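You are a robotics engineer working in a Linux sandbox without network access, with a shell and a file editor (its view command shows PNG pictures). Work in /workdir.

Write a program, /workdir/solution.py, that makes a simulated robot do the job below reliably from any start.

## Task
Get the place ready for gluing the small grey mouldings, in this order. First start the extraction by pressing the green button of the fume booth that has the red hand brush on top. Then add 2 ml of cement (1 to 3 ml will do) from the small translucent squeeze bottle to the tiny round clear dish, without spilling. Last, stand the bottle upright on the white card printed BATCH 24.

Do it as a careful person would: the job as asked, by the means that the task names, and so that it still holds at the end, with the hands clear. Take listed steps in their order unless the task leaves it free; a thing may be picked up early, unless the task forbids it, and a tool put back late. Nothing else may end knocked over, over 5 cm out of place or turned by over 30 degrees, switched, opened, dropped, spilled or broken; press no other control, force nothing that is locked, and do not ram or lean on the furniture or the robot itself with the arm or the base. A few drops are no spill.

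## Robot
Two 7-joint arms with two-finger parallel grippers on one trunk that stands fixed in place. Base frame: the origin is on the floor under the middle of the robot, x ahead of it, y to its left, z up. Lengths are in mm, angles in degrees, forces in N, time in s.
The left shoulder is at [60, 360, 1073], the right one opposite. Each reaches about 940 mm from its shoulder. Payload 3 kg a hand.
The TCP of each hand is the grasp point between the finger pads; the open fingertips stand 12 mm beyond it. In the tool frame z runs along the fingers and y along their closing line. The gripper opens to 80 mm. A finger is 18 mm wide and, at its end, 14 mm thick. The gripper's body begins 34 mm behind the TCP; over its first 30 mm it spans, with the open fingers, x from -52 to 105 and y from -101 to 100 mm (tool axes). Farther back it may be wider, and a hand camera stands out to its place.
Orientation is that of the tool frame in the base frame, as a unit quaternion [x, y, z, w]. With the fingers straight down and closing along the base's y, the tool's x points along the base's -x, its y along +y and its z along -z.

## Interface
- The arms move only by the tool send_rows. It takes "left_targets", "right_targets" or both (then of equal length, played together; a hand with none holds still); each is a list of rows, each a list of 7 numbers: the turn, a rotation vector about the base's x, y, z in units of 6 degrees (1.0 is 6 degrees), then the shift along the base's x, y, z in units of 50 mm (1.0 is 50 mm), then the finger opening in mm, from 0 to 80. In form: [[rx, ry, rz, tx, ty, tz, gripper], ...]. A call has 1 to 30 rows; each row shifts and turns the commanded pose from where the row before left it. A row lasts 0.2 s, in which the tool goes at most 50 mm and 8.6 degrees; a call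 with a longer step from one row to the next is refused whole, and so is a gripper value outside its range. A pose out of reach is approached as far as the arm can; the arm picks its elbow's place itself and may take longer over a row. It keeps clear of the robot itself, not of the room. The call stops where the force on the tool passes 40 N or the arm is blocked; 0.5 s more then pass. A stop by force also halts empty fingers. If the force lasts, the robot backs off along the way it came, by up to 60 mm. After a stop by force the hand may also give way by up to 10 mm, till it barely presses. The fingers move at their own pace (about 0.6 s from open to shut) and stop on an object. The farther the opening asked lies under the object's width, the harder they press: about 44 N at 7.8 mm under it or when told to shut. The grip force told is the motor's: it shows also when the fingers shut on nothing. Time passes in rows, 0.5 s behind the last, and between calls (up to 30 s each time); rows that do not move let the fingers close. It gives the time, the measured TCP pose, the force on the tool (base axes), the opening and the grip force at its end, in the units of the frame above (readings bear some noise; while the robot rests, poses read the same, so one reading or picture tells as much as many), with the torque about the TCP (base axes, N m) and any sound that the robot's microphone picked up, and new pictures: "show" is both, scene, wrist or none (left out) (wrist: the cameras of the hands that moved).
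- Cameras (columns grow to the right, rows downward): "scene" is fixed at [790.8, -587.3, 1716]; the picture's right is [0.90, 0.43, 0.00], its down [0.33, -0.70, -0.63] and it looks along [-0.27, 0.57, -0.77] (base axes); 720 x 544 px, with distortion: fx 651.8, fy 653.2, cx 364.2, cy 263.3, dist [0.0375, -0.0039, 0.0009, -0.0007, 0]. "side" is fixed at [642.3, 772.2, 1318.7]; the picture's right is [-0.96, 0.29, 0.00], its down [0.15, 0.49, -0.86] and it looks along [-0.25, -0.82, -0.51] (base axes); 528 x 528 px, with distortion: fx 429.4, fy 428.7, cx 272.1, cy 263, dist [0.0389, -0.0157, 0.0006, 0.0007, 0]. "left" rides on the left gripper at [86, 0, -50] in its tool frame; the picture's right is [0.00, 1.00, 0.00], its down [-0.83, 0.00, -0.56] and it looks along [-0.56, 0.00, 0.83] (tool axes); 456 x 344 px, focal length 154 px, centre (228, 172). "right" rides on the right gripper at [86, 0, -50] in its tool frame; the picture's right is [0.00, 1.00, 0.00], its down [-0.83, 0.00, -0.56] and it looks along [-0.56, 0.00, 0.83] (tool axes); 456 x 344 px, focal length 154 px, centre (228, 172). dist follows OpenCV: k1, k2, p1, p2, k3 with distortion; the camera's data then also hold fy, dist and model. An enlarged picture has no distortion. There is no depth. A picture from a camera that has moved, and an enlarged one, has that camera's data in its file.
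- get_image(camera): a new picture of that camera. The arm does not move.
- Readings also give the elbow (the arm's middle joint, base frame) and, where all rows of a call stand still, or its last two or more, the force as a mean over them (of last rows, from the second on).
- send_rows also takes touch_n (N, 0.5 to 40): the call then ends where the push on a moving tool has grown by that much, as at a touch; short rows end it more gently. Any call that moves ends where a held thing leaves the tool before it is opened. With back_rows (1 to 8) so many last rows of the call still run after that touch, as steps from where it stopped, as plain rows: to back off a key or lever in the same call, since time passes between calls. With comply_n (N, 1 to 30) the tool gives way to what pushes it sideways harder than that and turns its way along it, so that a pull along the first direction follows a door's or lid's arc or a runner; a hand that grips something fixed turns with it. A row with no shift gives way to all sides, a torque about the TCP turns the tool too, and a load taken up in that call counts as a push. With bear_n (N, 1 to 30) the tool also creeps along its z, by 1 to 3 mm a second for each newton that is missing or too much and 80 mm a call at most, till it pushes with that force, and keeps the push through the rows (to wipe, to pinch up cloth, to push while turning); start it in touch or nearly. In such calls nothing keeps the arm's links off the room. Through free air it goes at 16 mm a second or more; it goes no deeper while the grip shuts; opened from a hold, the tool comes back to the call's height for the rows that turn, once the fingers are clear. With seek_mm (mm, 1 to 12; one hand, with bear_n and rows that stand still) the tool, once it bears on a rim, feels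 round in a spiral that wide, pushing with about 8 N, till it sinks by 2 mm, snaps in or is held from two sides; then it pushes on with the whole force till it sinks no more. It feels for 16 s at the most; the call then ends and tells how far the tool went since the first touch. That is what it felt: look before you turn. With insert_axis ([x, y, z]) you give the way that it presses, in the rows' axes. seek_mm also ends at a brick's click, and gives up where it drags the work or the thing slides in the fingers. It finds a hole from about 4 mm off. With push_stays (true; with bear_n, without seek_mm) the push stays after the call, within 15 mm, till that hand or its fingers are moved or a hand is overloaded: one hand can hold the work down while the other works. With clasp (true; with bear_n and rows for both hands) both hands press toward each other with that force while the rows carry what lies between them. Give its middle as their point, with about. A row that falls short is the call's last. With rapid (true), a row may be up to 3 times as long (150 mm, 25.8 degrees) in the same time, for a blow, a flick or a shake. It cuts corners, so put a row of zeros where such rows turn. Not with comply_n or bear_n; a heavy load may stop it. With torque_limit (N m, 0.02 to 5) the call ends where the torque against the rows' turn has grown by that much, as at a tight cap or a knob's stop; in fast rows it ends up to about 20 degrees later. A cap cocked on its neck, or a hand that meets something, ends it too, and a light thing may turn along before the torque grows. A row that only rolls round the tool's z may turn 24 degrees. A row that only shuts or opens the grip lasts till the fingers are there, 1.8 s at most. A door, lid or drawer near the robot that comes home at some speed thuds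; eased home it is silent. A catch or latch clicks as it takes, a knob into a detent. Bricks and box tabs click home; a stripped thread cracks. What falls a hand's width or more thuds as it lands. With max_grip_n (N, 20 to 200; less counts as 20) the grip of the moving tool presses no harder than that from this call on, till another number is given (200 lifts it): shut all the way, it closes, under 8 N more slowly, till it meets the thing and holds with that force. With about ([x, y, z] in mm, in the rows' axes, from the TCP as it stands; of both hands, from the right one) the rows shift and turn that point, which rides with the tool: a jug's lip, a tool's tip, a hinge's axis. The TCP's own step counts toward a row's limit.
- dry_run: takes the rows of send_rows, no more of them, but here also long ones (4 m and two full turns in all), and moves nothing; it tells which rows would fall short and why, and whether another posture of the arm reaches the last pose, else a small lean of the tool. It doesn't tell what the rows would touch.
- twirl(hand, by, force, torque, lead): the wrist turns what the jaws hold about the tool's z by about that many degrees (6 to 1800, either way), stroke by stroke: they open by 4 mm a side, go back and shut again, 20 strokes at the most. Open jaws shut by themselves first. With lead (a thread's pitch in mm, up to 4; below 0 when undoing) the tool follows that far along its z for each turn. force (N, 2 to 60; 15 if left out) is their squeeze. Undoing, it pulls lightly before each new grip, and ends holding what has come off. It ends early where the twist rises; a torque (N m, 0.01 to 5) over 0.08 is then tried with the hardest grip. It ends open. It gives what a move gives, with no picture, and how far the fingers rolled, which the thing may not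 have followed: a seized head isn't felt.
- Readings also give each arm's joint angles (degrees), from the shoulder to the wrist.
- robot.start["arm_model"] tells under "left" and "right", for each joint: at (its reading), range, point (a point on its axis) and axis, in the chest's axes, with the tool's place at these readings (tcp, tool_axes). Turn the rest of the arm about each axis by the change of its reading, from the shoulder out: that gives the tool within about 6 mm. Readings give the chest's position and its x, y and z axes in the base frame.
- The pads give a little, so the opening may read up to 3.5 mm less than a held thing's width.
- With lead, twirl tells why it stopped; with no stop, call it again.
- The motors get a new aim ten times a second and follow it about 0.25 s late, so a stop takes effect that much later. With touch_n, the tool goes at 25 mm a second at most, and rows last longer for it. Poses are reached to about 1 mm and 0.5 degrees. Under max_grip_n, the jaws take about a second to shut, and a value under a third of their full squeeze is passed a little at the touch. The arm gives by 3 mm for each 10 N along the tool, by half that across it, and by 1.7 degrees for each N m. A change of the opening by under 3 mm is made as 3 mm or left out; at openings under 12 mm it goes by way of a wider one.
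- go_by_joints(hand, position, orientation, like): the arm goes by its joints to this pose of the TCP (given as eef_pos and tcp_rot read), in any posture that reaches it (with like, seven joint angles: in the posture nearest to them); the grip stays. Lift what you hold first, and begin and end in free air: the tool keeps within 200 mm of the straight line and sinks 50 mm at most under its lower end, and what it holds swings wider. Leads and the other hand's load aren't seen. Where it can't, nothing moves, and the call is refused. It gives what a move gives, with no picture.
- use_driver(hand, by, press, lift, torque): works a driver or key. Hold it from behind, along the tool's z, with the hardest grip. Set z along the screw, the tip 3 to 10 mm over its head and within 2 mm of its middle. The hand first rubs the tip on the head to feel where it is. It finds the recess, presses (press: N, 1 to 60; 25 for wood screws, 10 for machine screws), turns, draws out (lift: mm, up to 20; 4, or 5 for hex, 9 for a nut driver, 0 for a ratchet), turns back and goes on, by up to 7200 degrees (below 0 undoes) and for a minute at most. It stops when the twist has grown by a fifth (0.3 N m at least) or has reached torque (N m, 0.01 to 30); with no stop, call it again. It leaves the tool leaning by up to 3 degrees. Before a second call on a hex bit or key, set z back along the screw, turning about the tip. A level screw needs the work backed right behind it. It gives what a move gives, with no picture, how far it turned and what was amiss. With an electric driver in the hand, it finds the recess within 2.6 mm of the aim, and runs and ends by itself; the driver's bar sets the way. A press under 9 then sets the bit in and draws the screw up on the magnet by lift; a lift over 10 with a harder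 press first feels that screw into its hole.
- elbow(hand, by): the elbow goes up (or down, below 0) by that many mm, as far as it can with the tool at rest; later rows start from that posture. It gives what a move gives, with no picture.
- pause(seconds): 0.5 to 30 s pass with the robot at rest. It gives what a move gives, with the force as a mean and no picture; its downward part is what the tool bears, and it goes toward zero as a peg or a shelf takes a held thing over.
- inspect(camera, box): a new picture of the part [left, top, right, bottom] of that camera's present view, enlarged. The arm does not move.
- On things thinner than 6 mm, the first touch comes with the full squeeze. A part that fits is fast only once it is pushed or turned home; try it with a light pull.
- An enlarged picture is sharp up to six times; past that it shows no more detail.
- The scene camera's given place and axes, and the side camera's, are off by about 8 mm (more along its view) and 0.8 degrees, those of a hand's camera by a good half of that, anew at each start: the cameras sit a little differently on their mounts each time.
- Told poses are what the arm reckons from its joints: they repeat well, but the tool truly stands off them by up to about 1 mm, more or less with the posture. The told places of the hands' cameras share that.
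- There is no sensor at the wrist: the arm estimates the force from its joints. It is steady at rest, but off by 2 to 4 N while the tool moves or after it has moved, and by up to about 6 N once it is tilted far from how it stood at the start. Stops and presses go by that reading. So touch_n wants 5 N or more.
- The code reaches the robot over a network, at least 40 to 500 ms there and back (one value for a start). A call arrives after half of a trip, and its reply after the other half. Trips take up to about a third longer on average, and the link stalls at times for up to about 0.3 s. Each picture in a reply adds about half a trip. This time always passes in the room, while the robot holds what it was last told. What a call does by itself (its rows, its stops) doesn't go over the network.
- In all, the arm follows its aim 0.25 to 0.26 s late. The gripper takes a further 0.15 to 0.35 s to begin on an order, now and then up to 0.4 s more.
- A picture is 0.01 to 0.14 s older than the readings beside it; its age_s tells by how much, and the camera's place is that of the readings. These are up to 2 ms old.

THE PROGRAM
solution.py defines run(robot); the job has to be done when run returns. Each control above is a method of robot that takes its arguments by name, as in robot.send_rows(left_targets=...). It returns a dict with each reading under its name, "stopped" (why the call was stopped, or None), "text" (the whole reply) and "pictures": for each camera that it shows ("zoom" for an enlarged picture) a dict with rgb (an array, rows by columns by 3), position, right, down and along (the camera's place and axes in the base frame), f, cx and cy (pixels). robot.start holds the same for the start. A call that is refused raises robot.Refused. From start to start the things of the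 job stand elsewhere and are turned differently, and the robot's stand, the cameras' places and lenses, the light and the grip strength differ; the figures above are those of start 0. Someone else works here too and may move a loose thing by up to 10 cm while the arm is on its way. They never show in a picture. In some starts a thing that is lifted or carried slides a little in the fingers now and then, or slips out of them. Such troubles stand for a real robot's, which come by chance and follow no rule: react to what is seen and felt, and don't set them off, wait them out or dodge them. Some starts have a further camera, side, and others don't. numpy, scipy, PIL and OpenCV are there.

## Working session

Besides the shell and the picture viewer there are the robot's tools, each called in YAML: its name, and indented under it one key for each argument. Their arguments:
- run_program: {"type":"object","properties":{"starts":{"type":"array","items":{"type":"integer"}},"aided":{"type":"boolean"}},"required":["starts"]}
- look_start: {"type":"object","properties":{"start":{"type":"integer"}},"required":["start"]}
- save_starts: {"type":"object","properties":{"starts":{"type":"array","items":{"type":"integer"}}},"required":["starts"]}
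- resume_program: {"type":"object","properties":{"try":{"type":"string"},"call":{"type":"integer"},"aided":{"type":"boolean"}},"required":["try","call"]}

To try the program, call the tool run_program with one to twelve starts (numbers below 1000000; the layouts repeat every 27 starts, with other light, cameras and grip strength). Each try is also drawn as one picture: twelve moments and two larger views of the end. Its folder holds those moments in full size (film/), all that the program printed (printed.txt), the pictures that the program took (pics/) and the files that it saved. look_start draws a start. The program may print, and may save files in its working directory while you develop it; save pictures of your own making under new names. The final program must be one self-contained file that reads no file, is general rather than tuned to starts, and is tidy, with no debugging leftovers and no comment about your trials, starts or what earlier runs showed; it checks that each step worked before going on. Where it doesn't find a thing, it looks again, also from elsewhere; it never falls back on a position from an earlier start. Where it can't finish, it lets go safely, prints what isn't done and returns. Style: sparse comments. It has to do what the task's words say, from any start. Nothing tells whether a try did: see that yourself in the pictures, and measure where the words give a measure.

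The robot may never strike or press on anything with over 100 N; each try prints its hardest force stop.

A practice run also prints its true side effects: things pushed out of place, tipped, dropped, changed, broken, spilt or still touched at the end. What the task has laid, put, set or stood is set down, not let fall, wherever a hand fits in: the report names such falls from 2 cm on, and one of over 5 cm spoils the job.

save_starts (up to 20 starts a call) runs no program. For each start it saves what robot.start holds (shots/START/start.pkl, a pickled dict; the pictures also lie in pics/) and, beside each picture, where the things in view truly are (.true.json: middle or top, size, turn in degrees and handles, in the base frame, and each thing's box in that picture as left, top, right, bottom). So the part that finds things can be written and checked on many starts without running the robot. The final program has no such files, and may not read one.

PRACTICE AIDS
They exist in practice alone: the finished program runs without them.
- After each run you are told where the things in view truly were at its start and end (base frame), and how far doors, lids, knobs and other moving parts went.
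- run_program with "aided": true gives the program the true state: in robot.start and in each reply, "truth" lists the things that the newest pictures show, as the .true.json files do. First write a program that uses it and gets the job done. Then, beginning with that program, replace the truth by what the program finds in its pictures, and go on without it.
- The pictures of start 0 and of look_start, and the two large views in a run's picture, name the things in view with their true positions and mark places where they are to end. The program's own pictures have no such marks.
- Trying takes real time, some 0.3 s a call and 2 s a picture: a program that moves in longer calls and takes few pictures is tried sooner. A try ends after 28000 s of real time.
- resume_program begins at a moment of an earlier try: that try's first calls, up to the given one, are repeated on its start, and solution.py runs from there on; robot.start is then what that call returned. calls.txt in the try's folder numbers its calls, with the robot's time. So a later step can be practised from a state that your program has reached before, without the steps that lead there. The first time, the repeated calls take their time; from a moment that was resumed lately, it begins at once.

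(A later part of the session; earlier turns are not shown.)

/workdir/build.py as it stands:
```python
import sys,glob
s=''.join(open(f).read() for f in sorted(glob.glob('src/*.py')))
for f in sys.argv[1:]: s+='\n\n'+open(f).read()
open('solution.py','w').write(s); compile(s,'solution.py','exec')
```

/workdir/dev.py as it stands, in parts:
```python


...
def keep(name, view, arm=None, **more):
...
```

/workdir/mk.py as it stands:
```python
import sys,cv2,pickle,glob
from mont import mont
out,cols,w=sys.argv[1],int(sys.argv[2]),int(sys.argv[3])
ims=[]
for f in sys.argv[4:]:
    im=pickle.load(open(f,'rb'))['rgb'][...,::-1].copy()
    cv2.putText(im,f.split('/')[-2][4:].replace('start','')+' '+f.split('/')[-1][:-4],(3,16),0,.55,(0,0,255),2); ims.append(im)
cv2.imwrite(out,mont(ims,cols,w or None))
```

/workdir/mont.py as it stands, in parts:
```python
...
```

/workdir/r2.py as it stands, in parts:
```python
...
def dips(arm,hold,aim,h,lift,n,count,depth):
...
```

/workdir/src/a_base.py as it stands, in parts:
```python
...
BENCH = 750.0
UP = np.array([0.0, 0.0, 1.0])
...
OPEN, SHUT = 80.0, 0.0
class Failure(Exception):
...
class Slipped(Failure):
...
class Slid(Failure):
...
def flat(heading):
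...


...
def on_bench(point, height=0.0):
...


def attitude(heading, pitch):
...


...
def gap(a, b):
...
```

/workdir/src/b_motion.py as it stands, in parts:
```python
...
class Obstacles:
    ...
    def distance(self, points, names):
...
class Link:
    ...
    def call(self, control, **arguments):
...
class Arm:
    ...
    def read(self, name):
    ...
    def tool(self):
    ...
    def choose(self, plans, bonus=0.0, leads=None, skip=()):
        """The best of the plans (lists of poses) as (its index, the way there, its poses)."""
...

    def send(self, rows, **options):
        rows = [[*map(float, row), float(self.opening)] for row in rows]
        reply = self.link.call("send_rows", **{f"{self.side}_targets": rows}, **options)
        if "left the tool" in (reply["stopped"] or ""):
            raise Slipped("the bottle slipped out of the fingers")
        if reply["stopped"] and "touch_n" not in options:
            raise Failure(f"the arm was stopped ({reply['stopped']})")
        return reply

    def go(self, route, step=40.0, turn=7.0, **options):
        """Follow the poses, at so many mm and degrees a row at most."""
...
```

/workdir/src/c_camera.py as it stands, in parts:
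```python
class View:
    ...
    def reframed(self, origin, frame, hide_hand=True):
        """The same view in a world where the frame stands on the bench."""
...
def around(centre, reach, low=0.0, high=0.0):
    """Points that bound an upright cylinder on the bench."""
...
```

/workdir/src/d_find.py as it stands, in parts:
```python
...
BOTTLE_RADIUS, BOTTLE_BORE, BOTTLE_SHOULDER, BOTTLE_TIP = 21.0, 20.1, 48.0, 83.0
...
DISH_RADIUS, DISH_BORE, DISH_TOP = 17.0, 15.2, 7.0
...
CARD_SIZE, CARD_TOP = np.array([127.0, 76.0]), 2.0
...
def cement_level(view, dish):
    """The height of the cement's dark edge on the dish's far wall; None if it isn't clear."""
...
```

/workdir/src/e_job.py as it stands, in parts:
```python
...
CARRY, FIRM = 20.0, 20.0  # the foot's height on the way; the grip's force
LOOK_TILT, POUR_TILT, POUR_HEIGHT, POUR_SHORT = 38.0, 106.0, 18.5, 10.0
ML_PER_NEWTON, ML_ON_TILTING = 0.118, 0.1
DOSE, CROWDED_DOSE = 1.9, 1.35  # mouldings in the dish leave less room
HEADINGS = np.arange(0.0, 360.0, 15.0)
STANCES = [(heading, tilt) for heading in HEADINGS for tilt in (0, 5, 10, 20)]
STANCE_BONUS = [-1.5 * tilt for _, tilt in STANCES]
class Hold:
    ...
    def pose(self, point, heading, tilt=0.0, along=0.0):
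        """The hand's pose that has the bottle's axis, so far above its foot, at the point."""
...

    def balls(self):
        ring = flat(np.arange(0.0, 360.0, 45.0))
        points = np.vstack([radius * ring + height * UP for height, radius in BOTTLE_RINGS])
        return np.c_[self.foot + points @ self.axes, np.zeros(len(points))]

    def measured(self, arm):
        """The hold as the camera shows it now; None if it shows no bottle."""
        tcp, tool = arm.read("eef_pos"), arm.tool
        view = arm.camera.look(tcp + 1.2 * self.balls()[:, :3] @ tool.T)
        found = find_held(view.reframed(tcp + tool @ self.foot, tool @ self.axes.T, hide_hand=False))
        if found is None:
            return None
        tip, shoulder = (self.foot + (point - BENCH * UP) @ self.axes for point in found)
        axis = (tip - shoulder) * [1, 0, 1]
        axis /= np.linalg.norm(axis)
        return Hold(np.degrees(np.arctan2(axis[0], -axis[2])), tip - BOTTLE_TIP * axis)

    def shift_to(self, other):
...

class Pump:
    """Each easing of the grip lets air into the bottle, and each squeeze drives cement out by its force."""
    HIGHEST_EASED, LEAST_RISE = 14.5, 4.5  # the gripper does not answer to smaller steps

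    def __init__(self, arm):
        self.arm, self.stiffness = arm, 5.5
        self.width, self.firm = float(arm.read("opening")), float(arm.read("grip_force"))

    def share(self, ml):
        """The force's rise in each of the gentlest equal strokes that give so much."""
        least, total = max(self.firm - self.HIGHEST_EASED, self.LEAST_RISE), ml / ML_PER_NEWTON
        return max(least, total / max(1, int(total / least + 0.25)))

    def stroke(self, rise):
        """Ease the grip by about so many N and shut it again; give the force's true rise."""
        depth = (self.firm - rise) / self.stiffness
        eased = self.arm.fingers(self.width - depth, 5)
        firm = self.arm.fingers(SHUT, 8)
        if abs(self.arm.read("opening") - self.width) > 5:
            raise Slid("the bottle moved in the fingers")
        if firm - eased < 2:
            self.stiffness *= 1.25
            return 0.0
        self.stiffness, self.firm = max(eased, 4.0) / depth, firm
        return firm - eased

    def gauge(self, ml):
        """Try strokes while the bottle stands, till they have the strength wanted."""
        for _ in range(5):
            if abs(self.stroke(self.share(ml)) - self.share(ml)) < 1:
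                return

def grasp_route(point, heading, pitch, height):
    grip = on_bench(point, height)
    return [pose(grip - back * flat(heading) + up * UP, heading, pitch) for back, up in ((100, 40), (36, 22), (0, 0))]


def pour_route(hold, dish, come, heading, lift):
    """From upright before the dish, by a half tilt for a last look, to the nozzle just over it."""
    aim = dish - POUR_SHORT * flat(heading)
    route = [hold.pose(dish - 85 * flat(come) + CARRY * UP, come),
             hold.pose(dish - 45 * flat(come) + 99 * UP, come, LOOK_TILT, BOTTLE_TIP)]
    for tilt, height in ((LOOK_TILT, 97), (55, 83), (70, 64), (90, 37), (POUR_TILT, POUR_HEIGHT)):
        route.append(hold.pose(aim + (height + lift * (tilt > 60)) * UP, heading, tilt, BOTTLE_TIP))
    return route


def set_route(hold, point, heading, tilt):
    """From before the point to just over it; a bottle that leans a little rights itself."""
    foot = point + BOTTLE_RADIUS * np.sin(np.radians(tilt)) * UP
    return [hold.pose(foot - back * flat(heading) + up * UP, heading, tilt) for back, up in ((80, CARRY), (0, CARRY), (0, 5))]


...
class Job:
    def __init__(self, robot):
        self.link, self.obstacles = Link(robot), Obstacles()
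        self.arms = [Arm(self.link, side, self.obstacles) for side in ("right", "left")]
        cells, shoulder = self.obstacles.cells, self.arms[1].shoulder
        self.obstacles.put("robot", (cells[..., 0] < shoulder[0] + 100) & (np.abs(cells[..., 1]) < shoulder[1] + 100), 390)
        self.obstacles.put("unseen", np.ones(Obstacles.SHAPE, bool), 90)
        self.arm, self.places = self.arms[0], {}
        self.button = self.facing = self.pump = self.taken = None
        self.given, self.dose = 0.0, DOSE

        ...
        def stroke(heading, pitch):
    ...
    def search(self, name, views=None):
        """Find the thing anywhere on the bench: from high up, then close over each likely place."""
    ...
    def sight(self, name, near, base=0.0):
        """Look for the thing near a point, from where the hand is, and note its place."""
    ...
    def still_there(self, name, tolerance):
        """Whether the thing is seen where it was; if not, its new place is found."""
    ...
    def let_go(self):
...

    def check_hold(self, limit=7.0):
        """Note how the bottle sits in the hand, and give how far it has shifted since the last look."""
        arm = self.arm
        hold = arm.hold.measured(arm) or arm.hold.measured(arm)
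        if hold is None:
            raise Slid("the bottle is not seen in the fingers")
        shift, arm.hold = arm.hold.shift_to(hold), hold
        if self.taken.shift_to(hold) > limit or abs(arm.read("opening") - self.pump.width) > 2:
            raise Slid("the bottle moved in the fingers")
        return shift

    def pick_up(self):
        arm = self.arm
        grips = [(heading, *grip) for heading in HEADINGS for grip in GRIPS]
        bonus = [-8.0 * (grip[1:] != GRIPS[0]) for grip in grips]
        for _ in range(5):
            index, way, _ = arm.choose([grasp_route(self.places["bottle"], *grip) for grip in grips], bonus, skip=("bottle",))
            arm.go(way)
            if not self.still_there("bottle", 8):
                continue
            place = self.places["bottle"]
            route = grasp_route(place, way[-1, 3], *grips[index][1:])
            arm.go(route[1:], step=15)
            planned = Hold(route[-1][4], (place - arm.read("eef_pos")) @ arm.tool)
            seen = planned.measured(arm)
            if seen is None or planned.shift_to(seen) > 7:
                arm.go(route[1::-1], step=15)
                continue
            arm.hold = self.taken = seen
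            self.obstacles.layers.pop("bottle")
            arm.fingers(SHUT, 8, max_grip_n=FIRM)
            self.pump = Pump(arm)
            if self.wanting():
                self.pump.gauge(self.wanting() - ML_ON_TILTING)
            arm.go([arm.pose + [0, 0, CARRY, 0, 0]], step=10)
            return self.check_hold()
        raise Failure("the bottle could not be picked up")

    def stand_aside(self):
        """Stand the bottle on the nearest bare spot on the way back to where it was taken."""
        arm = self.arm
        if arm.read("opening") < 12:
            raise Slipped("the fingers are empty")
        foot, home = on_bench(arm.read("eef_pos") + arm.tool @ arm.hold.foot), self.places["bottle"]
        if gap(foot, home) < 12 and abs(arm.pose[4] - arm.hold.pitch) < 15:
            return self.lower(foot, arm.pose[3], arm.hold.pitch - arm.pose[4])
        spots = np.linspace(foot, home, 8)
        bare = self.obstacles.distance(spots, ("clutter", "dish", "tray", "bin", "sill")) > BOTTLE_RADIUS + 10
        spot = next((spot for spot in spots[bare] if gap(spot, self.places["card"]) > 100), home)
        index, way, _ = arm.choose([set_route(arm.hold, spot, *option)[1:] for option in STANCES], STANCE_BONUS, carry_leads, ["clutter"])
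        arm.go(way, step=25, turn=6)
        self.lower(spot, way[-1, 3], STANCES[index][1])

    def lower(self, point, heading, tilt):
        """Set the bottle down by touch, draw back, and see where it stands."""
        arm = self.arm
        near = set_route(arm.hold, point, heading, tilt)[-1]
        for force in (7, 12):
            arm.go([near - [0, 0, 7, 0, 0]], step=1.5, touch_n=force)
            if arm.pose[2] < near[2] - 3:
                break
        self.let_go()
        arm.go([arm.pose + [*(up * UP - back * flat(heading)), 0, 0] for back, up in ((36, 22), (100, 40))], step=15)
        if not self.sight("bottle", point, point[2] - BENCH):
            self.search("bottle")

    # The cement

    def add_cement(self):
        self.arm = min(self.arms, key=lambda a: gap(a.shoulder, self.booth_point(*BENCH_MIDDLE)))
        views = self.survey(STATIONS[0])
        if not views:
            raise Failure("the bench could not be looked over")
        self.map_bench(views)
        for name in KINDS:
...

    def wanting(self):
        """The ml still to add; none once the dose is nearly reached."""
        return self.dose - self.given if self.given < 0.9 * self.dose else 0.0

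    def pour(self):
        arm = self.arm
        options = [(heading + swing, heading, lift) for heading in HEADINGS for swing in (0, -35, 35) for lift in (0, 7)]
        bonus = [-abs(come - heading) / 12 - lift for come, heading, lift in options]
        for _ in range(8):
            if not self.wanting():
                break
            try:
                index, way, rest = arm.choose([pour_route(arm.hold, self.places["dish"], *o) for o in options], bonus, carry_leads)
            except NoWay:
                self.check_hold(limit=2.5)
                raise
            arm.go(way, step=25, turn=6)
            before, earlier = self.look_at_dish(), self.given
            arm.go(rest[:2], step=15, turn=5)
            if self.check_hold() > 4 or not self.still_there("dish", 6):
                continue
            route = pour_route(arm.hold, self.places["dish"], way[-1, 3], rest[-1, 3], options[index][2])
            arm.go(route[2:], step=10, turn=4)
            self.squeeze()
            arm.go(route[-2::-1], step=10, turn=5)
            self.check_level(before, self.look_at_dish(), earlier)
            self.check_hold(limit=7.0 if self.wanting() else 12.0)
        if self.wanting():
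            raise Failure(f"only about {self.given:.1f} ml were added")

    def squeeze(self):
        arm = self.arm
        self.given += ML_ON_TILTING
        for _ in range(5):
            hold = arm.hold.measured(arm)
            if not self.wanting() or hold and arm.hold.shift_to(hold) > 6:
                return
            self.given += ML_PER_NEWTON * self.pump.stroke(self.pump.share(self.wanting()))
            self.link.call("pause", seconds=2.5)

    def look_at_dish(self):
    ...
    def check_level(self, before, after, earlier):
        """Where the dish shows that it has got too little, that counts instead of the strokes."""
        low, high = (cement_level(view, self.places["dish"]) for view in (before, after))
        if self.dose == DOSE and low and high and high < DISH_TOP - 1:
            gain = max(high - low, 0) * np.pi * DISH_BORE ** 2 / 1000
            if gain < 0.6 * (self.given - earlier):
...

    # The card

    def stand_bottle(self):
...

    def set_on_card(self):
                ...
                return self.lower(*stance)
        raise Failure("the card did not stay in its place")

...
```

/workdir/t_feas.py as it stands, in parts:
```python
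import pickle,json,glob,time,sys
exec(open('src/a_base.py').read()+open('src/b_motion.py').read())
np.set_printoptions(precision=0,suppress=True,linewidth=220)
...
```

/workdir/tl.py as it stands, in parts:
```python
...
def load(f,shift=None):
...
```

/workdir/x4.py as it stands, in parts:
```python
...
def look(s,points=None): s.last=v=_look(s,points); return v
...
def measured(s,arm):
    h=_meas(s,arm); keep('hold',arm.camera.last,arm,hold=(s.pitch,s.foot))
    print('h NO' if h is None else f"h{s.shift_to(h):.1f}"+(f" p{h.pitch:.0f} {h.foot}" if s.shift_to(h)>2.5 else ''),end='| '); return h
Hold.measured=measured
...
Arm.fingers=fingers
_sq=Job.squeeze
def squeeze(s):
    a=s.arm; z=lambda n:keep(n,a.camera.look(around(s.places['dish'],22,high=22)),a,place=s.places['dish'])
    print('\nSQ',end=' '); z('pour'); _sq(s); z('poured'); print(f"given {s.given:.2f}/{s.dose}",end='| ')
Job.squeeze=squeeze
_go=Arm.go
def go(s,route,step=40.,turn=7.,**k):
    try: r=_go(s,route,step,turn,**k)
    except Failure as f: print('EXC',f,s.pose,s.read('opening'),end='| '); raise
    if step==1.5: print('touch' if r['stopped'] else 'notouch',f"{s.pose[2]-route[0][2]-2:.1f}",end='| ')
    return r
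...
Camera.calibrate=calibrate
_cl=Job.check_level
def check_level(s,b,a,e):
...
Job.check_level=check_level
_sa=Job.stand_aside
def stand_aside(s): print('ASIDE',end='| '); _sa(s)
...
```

resume_program:
  try: "023_start83"
  call: 54

```text
start 83: the program ran to its end; ended at 149 s after 22 calls; force stops 0; side effects: glue bottle tipped; harm booked: pinch n (glue bottle, law squeeze: 0.0 to 18.3); spilled 8 ml or g; glue bottle is still touched; something was spilt; picture: runs/037_start83/film.png
truly, at the start (base frame, mm): green start button of the left fume booth middle [844.0, -213.0, 898.0], slid to -0.0 (shut 0.0, open 4.0); squeeze bottle of plastic cement middle [562.0, 254.0, 791.0], turned 67.0 degrees; clear cement dish middle [473.0, 316.0, 753.0], turned -9.0 degrees; batch card middle [364.0, 299.0, 751.0], turned 97.0 degrees; cone peg middle [586.0, 204.0, 752.0], turned 150.0 degrees; cone peg middle [606.0, 220.0, 752.0], turned -70.0 degrees; cone peg middle [602.0, 201.0, 752.0], turned 160.0 degrees; cone peg middle [620.0, 221.0, 752.0], turned 10.0 degrees; cone peg middle [594.0, 187.0, 752.0], turned -30.0 degrees; plain-headed moulding middle [650.0, 277.0, 754.0], turned -65.0 degrees; cone peg middle [586.0, 173.0, 752.0], turned 70.0 degrees; small moulding middle [661.0, 351.0, 752.0], turned -90.0 degrees; cone peg middle [615.0, 195.0, 752.0], turned -10.0 degrees; cone peg middle [632.0, 208.0, 752.0], turned -120.0 degrees; cone peg middle [607.0, 181.0, 752.0], turned 25.0 degrees; small moulding middle [674.0, 333.0, 752.0], turned -40.0 degrees
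truly, at the end (base frame, mm): green start button of the left fume booth middle [844.0, -213.0, 898.0], slid to -0.0 (shut 0.0, open 4.0); squeeze bottle of plastic cement middle [516.0, 258.0, 799.0], turned -151.0 degrees; clear cement dish middle [473.0, 316.0, 753.0], turned -9.0 degrees; batch card middle [364.0, 299.0, 751.0], turned 97.0 degrees; cone peg middle [586.0, 204.0, 752.0], turned 150.0 degrees; cone peg middle [606.0, 220.0, 752.0], turned -70.0 degrees; cone peg middle [602.0, 201.0, 752.0], turned 160.0 degrees; cone peg middle [594.0, 187.0, 752.0], turned -30.0 degrees; cone peg middle [586.0, 173.0, 752.0], turned 70.0 degrees; cone peg middle [620.0, 221.0, 752.0], turned 10.0 degrees; cone peg middle [615.0, 195.0, 752.0], turned -10.0 degrees; cone peg middle [607.0, 181.0, 752.0], turned 25.0 degrees; cone peg middle [632.0, 208.0, 752.0], turned -120.0 degrees; cone peg middle [630.0, 192.0, 752.0], turned 110.0 degrees; plain-headed moulding middle [650.0, 277.0, 754.0], turned -65.0 degrees; small moulding middle [661.0, 351.0, 752.0], turned -90.0 degrees
truly, parts that move: green start button of the left fume booth slides from 0 (shut) to 4 (open) mm: -0 at the start, -0 to -0 on the way, -0 at the end
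12.0>18.4 11.5>17.9 12.0>18.5 11.9>18.5 11.5>17.6 11.8>18.4 12.3>18.2 12.0>18.3 12.0>17.8 8.7>18.6 sum 66.5
```

```bash
cd /workdir && cp r2base.py r2.py && cat >> r2.py <<'EOF'
EXP="""
aim=np.array([530.4,284.2,750.])+2.5*flat(105)
r=np.array(pour_route(hold,aim+10*flat(105),105,105,7))
arm.go(r[2:5],step=10,turn=4)
dips(arm,hold,aim,105,7.4,6,7,1.8)
"""
EOF
python build.py r2.py
```

```text
(no output)
```

resume_program:
  try: "023_start83"
  call: 54

```text
start 83: the program ran to its end; ended at 135 s after 16 calls; force stops 0; side effects: glue bottle tipped; harm booked: pinch n (glue bottle, law squeeze: 0.0 to 17.9); spilled 12 ml or g; glue bottle is still touched; something was spilt; picture: runs/038_start83/film.png
truly, at the start (base frame, mm): green start button of the left fume booth middle [844.0, -213.0, 898.0], slid to -0.0 (shut 0.0, open 4.0); squeeze bottle of plastic cement middle [562.0, 254.0, 791.0], turned 67.0 degrees; clear cement dish middle [473.0, 316.0, 753.0], turned -9.0 degrees; batch card middle [364.0, 299.0, 751.0], turned 97.0 degrees; cone peg middle [586.0, 204.0, 752.0], turned 150.0 degrees; cone peg middle [606.0, 220.0, 752.0], turned -70.0 degrees; cone peg middle [602.0, 201.0, 752.0], turned 160.0 degrees; cone peg middle [620.0, 221.0, 752.0], turned 10.0 degrees; cone peg middle [594.0, 187.0, 752.0], turned -30.0 degrees; plain-headed moulding middle [650.0, 277.0, 754.0], turned -65.0 degrees; cone peg middle [586.0, 173.0, 752.0], turned 70.0 degrees; small moulding middle [661.0, 351.0, 752.0], turned -90.0 degrees; cone peg middle [615.0, 195.0, 752.0], turned -10.0 degrees; cone peg middle [632.0, 208.0, 752.0], turned -120.0 degrees; cone peg middle [607.0, 181.0, 752.0], turned 25.0 degrees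; small moulding middle [674.0, 333.0, 752.0], turned -40.0 degrees
truly, at the end (base frame, mm): green start button of the left fume booth middle [844.0, -213.0, 898.0], slid to -0.0 (shut 0.0, open 4.0); squeeze bottle of plastic cement middle [541.0, 247.0, 798.0], turned -148.0 degrees; clear cement dish middle [473.0, 316.0, 753.0], turned -9.0 degrees; batch card middle [364.0, 299.0, 751.0], turned 97.0 degrees; cone peg middle [586.0, 204.0, 752.0], turned 150.0 degrees; cone peg middle [606.0, 220.0, 752.0], turned -70.0 degrees; cone peg middle [602.0, 201.0, 752.0], turned 160.0 degrees; cone peg middle [594.0, 187.0, 752.0], turned -30.0 degrees; cone peg middle [620.0, 221.0, 752.0], turned 10.0 degrees; cone peg middle [586.0, 173.0, 752.0], turned 70.0 degrees; cone peg middle [615.0, 195.0, 752.0], turned -10.0 degrees; cone peg middle [607.0, 181.0, 752.0], turned 25.0 degrees; cone peg middle [632.0, 208.0, 752.0], turned -120.0 degrees; cone peg middle [630.0, 192.0, 752.0], turned 110.0 degrees; plain-headed moulding middle [650.0, 277.0, 754.0], turned -65.0 degrees; small moulding middle [674.0, 333.0, 752.0], turned -40.0 degrees
truly, parts that move: green start button of the left fume booth slides from 0 (shut) to 4 (open) mm: -0 at the start, -0 to -0 on the way, -0 at the end
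11.7>18.2 11.5>18.1 11.8>18.5 8.7>18.4 7.7>18.8 7.9>18.5 8.3>18.4 sum 61.3
```

```bash
cd /workdir && cat runs/028_start110/printed.txt | cut -c1-1500; echo; cat runs/027_start83/printed.txt | cut -c1-1500; cd runs/028_start110 && python ../../mk.py /workdir/view/a.png 3 420 $PWD/15_hold.pkl $PWD/26_hold.pkl $PWD/27_hold.pkl $PWD/28_card.pkl $PWD/29_bottle.pkl $PWD/30_survey.pkl 2>&1 | tail -1
```

```text
survey| 46 b 0.42 e1.3 | 51 c 0.69 e0.9 | 58 d 0.78 e1.3 | 63 b 0.38 e0.3 | h1.2| 18.8 (14.8) 18.3 (12.2) 17.8 h0.6| EXC the bottle slipped out of the fingers [490.9 246.5 809.3 104.9  31.2] 17.5| survey| 113 b 0.45 e0.8 | 117 b 0.45 e0.3 | h1.0| 17.4 (12.6) 17.4 h0.7| h0.1| 140 d 0.75 e1.4 | 
SQ h0.5| (12.0) 17.8 h NO| (12.5) 17.6 h0.6| (15.3) 17.5 h0.7| (12.7) 18.4 h0.3| given 2.32/1.9| LV 5.6 None None| h0.2| h0.3| 192 c 0.57 e0.6 | touch 6.1| touch 6.2| 203 b NO 0.11 e30.7 d30| survey| 219 b NO 0.15 e457.7 d20| 223 b NO 0.18 e149.6 d23| 229 b NO 0.11 e471.4 d29| survey| 246 b NO 0.16 e286.1 d38| 250 b NO 0.21 e208.2 d27| 253 b NO 0.19 e256.9 d29| survey| 274 b NO 0.19 e268.6 d25| 276 b NO 0.17 e260.9 d17| 280 b NO 0.10 e141.1 d40| Not done: standing the bottle on the card; the bottle was not found.

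survey| 40 b 0.34 e0.1 | 45 c 0.73 e0.3 | 51 d 0.57 e0.3 | 55 b 0.31 e0.5 | h0.5| 18.3 (15.4) 18.6 (11.6) 18.6 (18.8) 18.1 (11.9) 18.3 (15.3) 18.6 h1.1| EXC the bottle slipped out of the fingers [492.1 245.4 810.2 105.   31.2] 10.5| survey| 110 b 0.40 e0.5 | 114 b 0.31 e0.3 | h1.3| 19.2 (18.4) 19.2 (15.2) 19.2 (12.3) 18.2 h18.1 p66 [-51.4  -0.6  24.2]| ASIDE| touch 0.4| 140 b 0.33 e0.2 | 142 b 0.33 e0.3 | h0.7| 17.6 (17.5) 18.2 (12.3) 18.5 (11.6) 18.0 (15.2) 18.7 (11.8) 18.7 h0.7| 178 d 0.58 e0.3 | h0.3| 
SQ h1.2| (11.9) 18.9 h1.2| (19.1) 18.8 h1.3| (11.4) 19.1 h1.2| given 1.83/1.9| LV 4.8 None None| h1.3| 219 c 0.57 e16.9 d17| 223 c 0.57 e17.6 d16| 226 c 0.55 e17.0 d17| 230 c 0.55 e17.6 d16| 234 c 0.56 e17.1 d15| Not done: standing the bottle on the card; the card did not stay in its place.
ASIDE| touch 22.4| touch 22.7| 244 b NO 0.20 e0.9 | survey| 257 b 0.22 e1.1 | 
```

View /workdir/view/a.png

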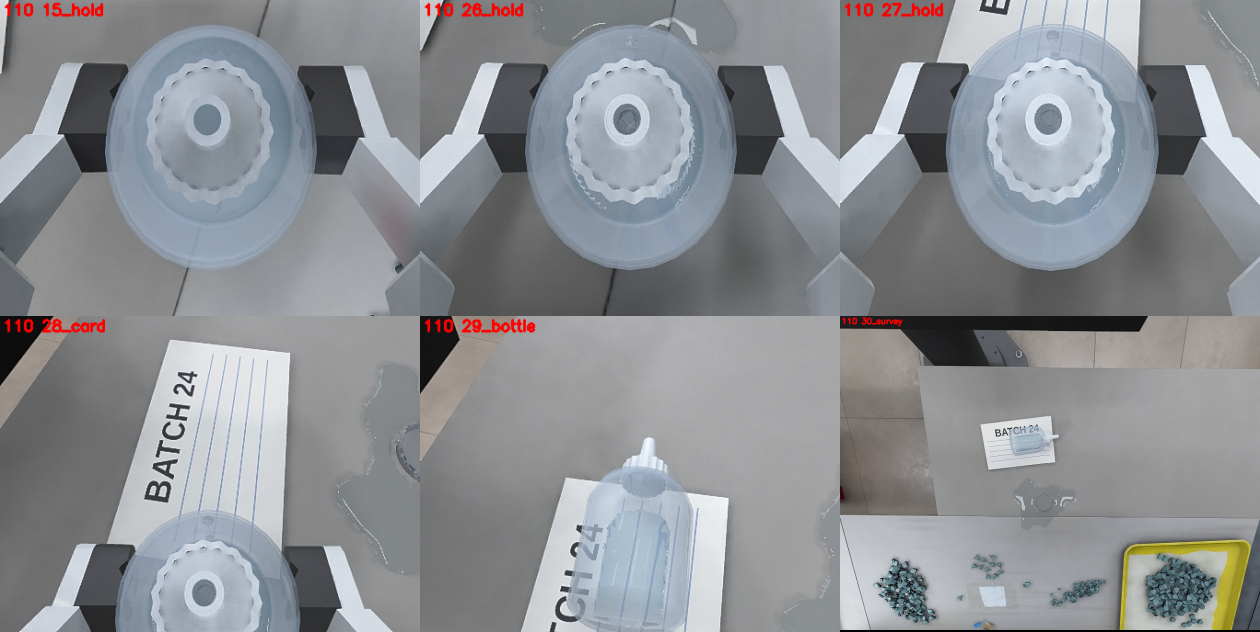

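```bash
cd /workdir && python - <<'EOF'
import pickle,glob
for run in ('021_start77','023_start77','023_start82','022_start82','027_start83','023_start83'):
    print(run,[(f.split('/')[-1][:-4],round(pickle.load(open(f,'rb')).get('opening',0),1)) for f in sorted(glob.glob(f'runs/{run}/*.pkl')) if 'hold' in f or 'card' in f])
    print('   ',open(f'runs/{run}/printed.txt').read()[:420].replace('\n',' '))
EOF
```

```text
021_start77 [('04_card', 80.0), ('07_hold', 80.0), ('08_hold', 40.0), ('13_hold', 80.0), ('14_hold', 41.2), ('17_hold', 41.2), ('21_hold', 41.2), ('22_card', 41.2), ('23_hold', 41.2)]
    survey| 42 b 0.60 e1.1 | 46 c 0.68 e1.4 | 53 d 0.63 e0.9 | 56 b 0.39 e0.6 | h1.3| 18.2 (38.9:15.5) 18.7 (39.5:13.1) 18.3 (39.8:10.0) 18.3 h18.5 p66 [-52.    0.9  23.1]| EXC the bottle slipped out of the fingers [614.5 272.5 842.1 149.8  66.3] 33.0| survey| 98 b 0.56 e0.9 | 102 b 0.39 e0.7 | h1.2| 17.8 h0.8| 124 d 0.40 e1.0 | h1.0|  SQ (39.8:9.8) (39.8:10.1) 18.0 given 2.01| h0.5| 157 c 0.61 e1.6 | h0.7| touch 0.7| 16
023_start77 [('04_card', 80.0), ('07_hold', 80.0), ('08_hold', 40.8), ('11_hold', 79.8), ('12_hold', 41.0), ('14_hold', 41.0), ('16_hold', 41.0), ('17_hold', 41.0), ('18_hold', 41.0), ('22_hold', 41.0), ('23_card', 41.0), ('24_hold', 41.0)]
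    survey| 40 b 0.55 e1.0 | 45 c 0.67 e1.8 | 52 d 0.60 e0.8 | 55 b 0.42 e0.7 | h1.8| 17.9 (12.8) 18.4 h14.1 p64 [-46.    0.8  22.4]| ASIDE| touch 1.8| 75 b 0.43 e1.0 d17| 77 b 0.41 e0.4 | h0.8| 18.3 (12.5) 17.9 h0.1| 103 d 0.63 e1.1 | h1.1|  SQ h0.8| (12.7) 18.8 h0.8| (15.1) 18.7 h1.2| given 1.24/1.35| LV 3.2 6.0 2.03| h1.0| 136 c 0.60 e1.8 | h0.5| touch 0.2| 145 b 0.41 e1.7 | Done: the extraction is on, about 1.2 ml we
023_start82 [('04_card', 79.9), ('07_hold', 79.9), ('08_hold', 40.3), ('11_hold', 79.9), ('12_hold', 40.7), ('14_hold', 40.7), ('16_hold', 40.7), ('17_hold', 40.7), ('18_hold', 40.7), ('22_hold', 40.7), ('23_card', 40.7), ('24_hold', 40.7)]
    survey| 54 b 0.61 e1.9 | 61 c 0.75 e2.2 | 70 d 0.54 e2.0 | 78 b 0.39 e1.6 | h2.5| 18.7 (18.6) 18.2 (12.0) 18.4 (15.6) 18.5 (12.0) 18.4 (11.6) 18.1 h18.5 p66 [-51.3   0.3  24.5]| ASIDE| notouch 1.0| 121 b 0.43 e0.8 | 124 b 0.42 e0.5 | h4.1 p65 [-35.8  -0.4  19.3]| 18.4 (15.4) 18.2 (11.5) 19.0 (15.2) 18.8 (15.3) 18.9 (11.3) 18.5 h3.2 p66 [-34.9   0.5  16.4]| 175 d 0.35 e1.5 | h0.6|  SQ h1.6| (14.9) 19.5 h1.6| (12.1) 18
022_start82 [('04_card', 79.9), ('07_hold', 79.9), ('08_hold', 41.0), ('11_hold', 40.7)]
    survey| 53 b 0.60 e1.6 | 58 c 0.73 e2.2 | 65 d 0.55 e2.0 | 73 b 0.41 e1.1 | h2.1| 18.3 (38.4:18.5) 18.3 (39.4:11.6) 18.5 h2.9 p66 [-36.7   0.6  17.4]| 111 d 0.34 e1.2 | h1.2| (39.4:8.9) 8.9 18.2 (39.4:8.5) 8.5 18.2 Done: the extraction is on, about 2.0 ml were added, and the bottle stands on the card. 
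027_start83 [('04_card', 80.0), ('07_hold', 80.0), ('08_hold', 40.9), ('13_hold', 79.7), ('14_hold', 40.3), ('17_hold', 80.0), ('18_hold', 41.2), ('20_hold', 41.2), ('22_hold', 40.9), ('23_hold', 40.6), ('24_hold', 40.6), ('25_hold', 40.6), ('29_hold', 40.6), ('30_card', 36.3), ('31_card', 35.6), ('32_card', 35.6), ('33_card', 35.6), ('34_card', 35.6)]
    survey| 40 b 0.34 e0.1 | 45 c 0.73 e0.3 | 51 d 0.57 e0.3 | 55 b 0.31 e0.5 | h0.5| 18.3 (15.4) 18.6 (11.6) 18.6 (18.8) 18.1 (11.9) 18.3 (15.3) 18.6 h1.1| EXC the bottle slipped out of the fingers [492.1 245.4 810.2 105.   31.2] 10.5| survey| 110 b 0.40 e0.5 | 114 b 0.31 e0.3 | h1.3| 19.2 (18.4) 19.2 (15.2) 19.2 (12.3) 18.2 h18.1 p66 [-51.4  -0.6  24.2]| ASIDE| touch 0.4| 140 b 0.33 e0.2 | 142 b 0.33 e0.3 | h0.7| 17.6 
023_start83 [('04_card', 80.0), ('07_hold', 80.0), ('08_hold', 41.5), ('10_hold', 41.5), ('12_hold', 41.5), ('13_hold', 41.5), ('14_hold', 41.5), ('15_hold', 41.5), ('19_hold', 41.2), ('20_card', 41.2), ('21_hold', 41.2)]
    survey| 40 b 0.35 e0.5 | 44 c 0.75 e0.5 | 50 d 0.59 e0.0 | 55 b 0.30 e0.7 | h0.7| 18.8 (18.4) 19.0 (15.7) 18.7 (12.4) 19.0 (15.7) 19.3 (12.3) 18.2 h0.2| 95 d 0.56 e0.3 | h0.7|  SQ h NO| (12.1) 18.6 h1.0| (15.5) 19.0 h0.7| (11.7) 18.7 h1.0| given 2.11/1.9| LV 5.6 None None| h1.7| 134 c 0.60 e0.8 | h0.6| touch -0.1| 142 b 0.34 e0.3 | Done: the extraction is on, about 2.1 ml were added, and the bottle stands on the card
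```

```bash
cd /workdir && cp -r src src_v1 && python - <<'EOF'
import re
p='src/b_motion.py'; s=open(p).read()
i=s.index('    def send(self, rows')
s=s[:i]+'''    def send(self, rows, openings=None, **options):
        rows = np.c_[rows, np.full(len(rows), self.opening) if openings is None else openings]
        self.opening = rows[-1, -1]
        reply = self.link.call("send_rows", **{f"{self.side}_targets": rows.tolist()}, **options)
        if "left the tool" in (reply["stopped"] or ""):
            raise Slipped("the bottle slipped out of the fingers")
        if reply["stopped"] and "touch_n" not in options:
            raise Failure(f"the arm was stopped ({reply['stopped']})")
        return reply

    def follow(self, path, **options):
        """Pass through the poses, one a row."""
        tools = np.concatenate([self.tool[None], attitude(path[:, 3], path[:, 4])])
        turns = Rotation.from_matrix(tools[1:] @ tools[:-1].transpose(0, 2, 1)).as_rotvec(degrees=True)
        shifts = np.diff(path[:, :3], axis=0, prepend=self.read("eef_pos")[None])
        reply = self.send(np.hstack([turns / 6, shifts / 50]), **options)
        twist = np.degrees(Rotation.from_matrix(self.tool @ tools[-1].T).magnitude())
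        if not reply["stopped"] and (np.linalg.norm(self.read("eef_pos") - path[-1, :3]) > 7 or twist > 3):
            raise Failure("the arm fell short of its aim")
        return reply

    def path(self, route, step, turn):
        """Poses from here along the route, so many mm and degrees apart at most."""
        at, path = self.pose, []
        route = np.array(route, float)
        route[:, 3] -= 360 * round((route[0, 3] - at[3]) / 360)
        for goal in route:
            count = int(np.ceil(max(np.linalg.norm((goal - at)[:3]) / step, np.hypot(*(goal - at)[3:]) / turn) - 0.01))
            path += [at + (goal - at) * k / count for k in range(1, count + 1)]
            at = goal
        return np.array(path or [at])

    def go(self, route, step=40.0, turn=7.0, **options):
        path = self.path(route, step, turn)
        for part in np.array_split(path, -(-len(path) // 30)):
            reply = self.follow(part, **options)
            if reply["stopped"]:
                break
        return reply

    def fingers(self, opening, rows=4, **options):
        self.send(np.zeros((rows, 6)), np.full(rows, opening), **options)
        return float(self.read("grip_force"))
'''
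open(p,'w').write(s)

p='src/e_job.py'; s=open(p).read()
def sub(a,b):
    global s
    assert s.count(a)==1,(s.count(a),a); s=s.replace(a,b)
def block(start,end,new):
    global s
    i=s.index(start); j=s.index(end,i); s=s[:i]+new+s[j:]
sub('''LOOK_TILT, POUR_TILT, POUR_HEIGHT, POUR_SHORT = 38.0, 106.0, 18.5, 10.0
ML_PER_NEWTON, ML_ON_TILTING = 0.118, 0.1
DOSE, CROWDED_DOSE = 1.9, 1.35  # mouldings in the dish leave less room
''','''LOOK_TILT, POUR_SHORT = 38.0, 10.0
# The bottle's tilt and its tip's height: on the way in over the dish, and row by row through a dip.
LEAD_IN = ((LOOK_TILT, 97), (55, 83), (70, 64), (80, 50))
DIP = ((87, 41), (94, 32), (100.5, 25), (106, 21), (106, 20), (106, 19), (106, 18.5), (106, 18.5), (106, 18.5),
       (106, 19.5), (100.5, 26), (94, 33), (87, 41), LEAD_IN[-1])
SQUEEZE_ROW, ML_PER_NEWTON = 4, 0.12
DOSE, CROWDED_DOSE = 1.9, 1.45  # mouldings in the dish leave less room
''')
block('class Pump:','def grasp_route','''class Pump:
    """Easing the grip lets air into the bottle, and shutting it drives cement out by the force's rise."""
    HIGHEST_EASED, MOST_RISE = 14.0, 10.0  # the gripper ignores a smaller stroke; a larger one overshoots the dish

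    def __init__(self, arm):
        self.arm, self.stiffness = arm, 5.5
        self.width, self.firm = float(arm.read("opening")), float(arm.read("grip_force"))

    def ease(self, ml):
        """Ease the grip for the first of the fewest equal strokes that give so much, and give its force."""
        total = ml / ML_PER_NEWTON
        wanted = min(self.firm - total / np.ceil(total / self.MOST_RISE), self.HIGHEST_EASED - 1)
        for tolerance in (1.9, 1.9, 2.2, 2.6, 3.0, 3.5):
            depth = wanted / self.stiffness
            eased = self.arm.fingers(self.width - depth, 5)
            if abs(eased - wanted) < tolerance and eased < self.HIGHEST_EASED:
                return eased
            self.stiffness *= np.clip(eased / wanted, 0.6, 1.5) ** 0.75
            self.firm = self.arm.fingers(SHUT, 6)
        raise Slid("the grip could not be eased")


''')
block('def pour_route','def set_route','''def dip_route(hold, dish, heading, lift, side=1):
    """Nozzle down and up again. It circles meanwhile, as cement may run on from a nozzle that stands still."""
    angles = side * np.radians(60) * (np.arange(len(DIP)) - SQUEEZE_ROW)
    tips = (dish - (POUR_SHORT + 2.5 * np.cos(angles))[:, None] * flat(heading)
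            + 4.5 * np.sin(angles)[:, None] * flat(heading + 90))
    return np.array([hold.pose(tip + (height + lift) * UP, heading, tilt, BOTTLE_TIP) for tip, (tilt, height) in zip(tips, DIP)])


def pour_route(hold, dish, come, heading, lift):
    """From upright before the dish, by a half tilt for a last look, to the nozzle over it, still dry."""
    aim = dish - POUR_SHORT * flat(heading)
    return [hold.pose(dish - 85 * flat(come) + CARRY * UP, come),
            hold.pose(dish - 45 * flat(come) + 99 * UP, come, LOOK_TILT, BOTTLE_TIP),
            *(hold.pose(aim + (height + lift * (tilt > 60)) * UP, heading, tilt, BOTTLE_TIP) for tilt, height in LEAD_IN)]


''')
block('    def check_hold(self','    def pick_up','''    def check_hold(self, limit=7.0):
        """Note how the bottle sits in the hand, and see that it has not slid since it was taken."""
        arm = self.arm
        hold = arm.hold.measured(arm) or arm.hold.measured(arm)
        if hold is None:
            raise Slid("the bottle is not seen in the fingers")
        arm.hold = hold
        if self.taken.shift_to(hold) > limit or abs(arm.read("opening") - self.pump.width) > 2:
            raise Slid("the bottle moved in the fingers")

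    def carry(self, way):
        """Follow the way in short legs, so that a bottle which has slid is not dragged far."""
        arm = self.arm
        path = arm.path(way, 20, 6)
        feet = np.vstack([arm.pose, path])
        feet = feet[:, :3] + attitude(feet[:, 3], feet[:, 4]) @ arm.hold.foot
        travel = np.cumsum(np.linalg.norm(np.diff(feet, axis=0), axis=1))
        for leg in np.split(path, np.flatnonzero(np.diff(travel // 45)) + 1):
            arm.go(leg, step=25)
            self.check_hold()

''')
sub('''            if self.wanting():
                self.pump.gauge(self.wanting() - ML_ON_TILTING)
''','')
block('    def stand_aside(self','    # The cement','''    def stand_aside(self):
        """Stand the bottle where it has come down, or on the nearest bare spot back toward its old place."""
        arm = self.arm
        if arm.read("opening") < 12:
            raise Slipped("the fingers are empty")
        foot, home = arm.hold.place(arm), self.places["bottle"]
        tilt = arm.hold.pitch - arm.pose[4]
        if foot[2] < BENCH + 10 and abs(tilt) < 18:
            return self.lower(on_bench(foot), arm.pose[3], tilt)
        spots = np.linspace(on_bench(foot), home, 8)
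        bare = self.obstacles.distance(spots, ("clutter", "dish", "tray", "bin", "sill")) > BOTTLE_RADIUS + 10
        spot = next((spot for spot in spots[bare] if gap(spot, self.places["card"]) > 100), home)
        index, way, _ = arm.choose([set_route(arm.hold, spot, *option)[1:] for option in STANCES], STANCE_BONUS, carry_leads, ["clutter"])
        arm.go(way, step=25, turn=6)
        self.lower(spot, way[-1, 3], STANCES[index][1])

    def lower(self, point, heading, tilt):
        """Set the bottle down by touch, draw back, and see where it stands."""
        arm = self.arm
        for force in (7, 10, 14):
            arm.go([set_route(arm.hold, point, heading, tilt)[-1] - [0, 0, 7, 0, 0]], step=2, touch_n=force)
            arm.hold = arm.hold.measured(arm) or arm.hold
            if arm.pose[2] < set_route(arm.hold, point, heading, tilt)[-1][2]:
                break
        self.let_go()
        arm.go([arm.pose + [*(up * UP - back * flat(heading)), 0, 0] for back, up in ((36, 22), (100, 40))], step=15)
        if not self.sight("bottle", point, point[2] - BENCH):
            self.search("bottle")

''')
sub('''    def balls(self):
''','''    def place(self, arm):
        return arm.read("eef_pos") + arm.tool @ self.foot

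    def balls(self):
''')
sub('view.reframed(tcp + tool @ self.foot,','view.reframed(self.place(arm),')
block('    def wanting(self','    # The card','''    def wanting(self):
        """The ml still to add; none once the dose is nearer than the smallest stroke."""
        return self.dose - self.given if self.given < self.dose - 0.35 else 0.0

    def pour(self):
        arm = self.arm
        options = [(heading + swing, heading, lift) for heading in HEADINGS for swing in (0, -35, 35) for lift in (0, 7)]
        bonus = [-abs(come - heading) / 12 - lift for come, heading, lift in options]
        for _ in range(8):
            if not self.wanting():
                return
            hold, dish = arm.hold, self.places["dish"]
            plans = [[*pour_route(hold, dish, *option), *dip_route(hold, dish, *option[1:])[2:9]] for option in options]
            try:
                index, way, rest = arm.choose(plans, bonus, carry_leads)
            except NoWay:
                self.check_hold(limit=2.5)
                raise
            come, heading, lift = way[-1, 3], rest[-1, 3], options[index][2]
            self.carry(way)
            self.level = self.level or self.dish_level()
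            arm.go(rest[:2], step=15, turn=5)
            self.check_hold()
            if hold.shift_to(arm.hold) > 4 or not self.still_there("dish", 6):
                continue
            route = pour_route(arm.hold, self.places["dish"], come, heading, lift)
            arm.go(route[2:], step=10, turn=4)
            self.squeeze(heading, lift)
            arm.go(route[-2::-1], step=10, turn=5)
            self.check_level()
            self.check_hold()
        raise Failure(f"only about {self.given:.1f} ml were added")

    def squeeze(self, heading, lift):
        """Dip by dip: ease the grip with the nozzle dry, and shut it with the nozzle down."""
        arm, hold = self.arm, self.arm.hold
        for side in (1, -1, 1, -1):
            if not self.wanting():
                return
            eased = self.pump.ease(self.wanting())
            seen = hold.measured(arm)
            if seen is None or hold.shift_to(seen) > 5:
                arm.fingers(SHUT, 6)
                return
            path = dip_route(hold, self.places["dish"], heading, lift, side)
            arm.follow(path, openings=np.where(np.arange(len(path)) < SQUEEZE_ROW, arm.opening, SHUT))
            self.given += ML_PER_NEWTON * max(arm.read("grip_force") - eased, 0)

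    def dish_level(self):
        dish = self.places["dish"]
        return cement_level(self.arm.camera.look(around(dish, DISH_RADIUS + 7, high=DISH_TOP)), dish)

    def check_level(self):
        """If the dish shows that it has got too little, one more stroke is due."""
        level = self.dish_level()
        if self.dose == DOSE and self.level and level and level < DISH_TOP - 1.2 and not self.wanting():
            if (level - self.level) * np.pi * DISH_BORE ** 2 < 1000:
                self.dose = self.given + 0.8

''')
sub('self.button = self.facing = self.pump = self.taken = None','self.button = self.facing = self.pump = self.taken = self.level = None')
block('            arm.go(way, step=25, turn=6)\n            if self.check_hold(limit=12.0)','        raise Failure("the card did not stay','''            hold = arm.hold
            self.carry(way)
            if hold.shift_to(arm.hold) < 4 and self.still_there("card", 8):
                stance = self.places["card"] + CARD_TOP * UP, way[-1, 3], STANCES[index][1]
                self.carry(set_route(arm.hold, *stance)[1:2])
                return self.lower(*stance)
''')
open(p,'w').write(s)

s=open('x4.py').read()
block('_sq=Job.squeeze','_go=Arm.go','''_sq=Job.squeeze
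def squeeze(s,*x):
    a=s.arm; z=lambda n:keep(n,a.camera.look(around(s.places['dish'],32,high=12)),a,place=s.places['dish'])
    print('\\nSQ h%.0f l%d'%x,end=' '); _sq(s,*x); z('poured'); print(f"given {s.given:.2f}/{s.dose:.2f}",end='| ')
Job.squeeze=squeeze
''')
sub('if step==1.5:','if step==2 and s.hold:')
block('_cl=Job.check_level','_sa=Job.stand_aside','''_dl=Job.dish_level
def dish_level(s):
    l=_dl(s); keep('level',s.arm.camera.last,s.arm,place=s.places['dish']); print('LV',l and round(l,1),end='| '); return l
Job.dish_level=dish_level
''')
sub('''print('h NO' if h is None else f"h{s.shift_to(h):.1f}"+(f" p{h.pitch:.0f} {h.foot}" if s.shift_to(h)>2.5 else ''),end='| ')''','''print('h NO|' if h is None else f"h{s.shift_to(h):.1f} p{h.pitch:.0f} {h.foot}|" if s.shift_to(h)>2.5 else '.',end='')''')
open('x4.py','w').write(s)
EOF
python build.py dev.py x4.py
```

```text
(no output)
```

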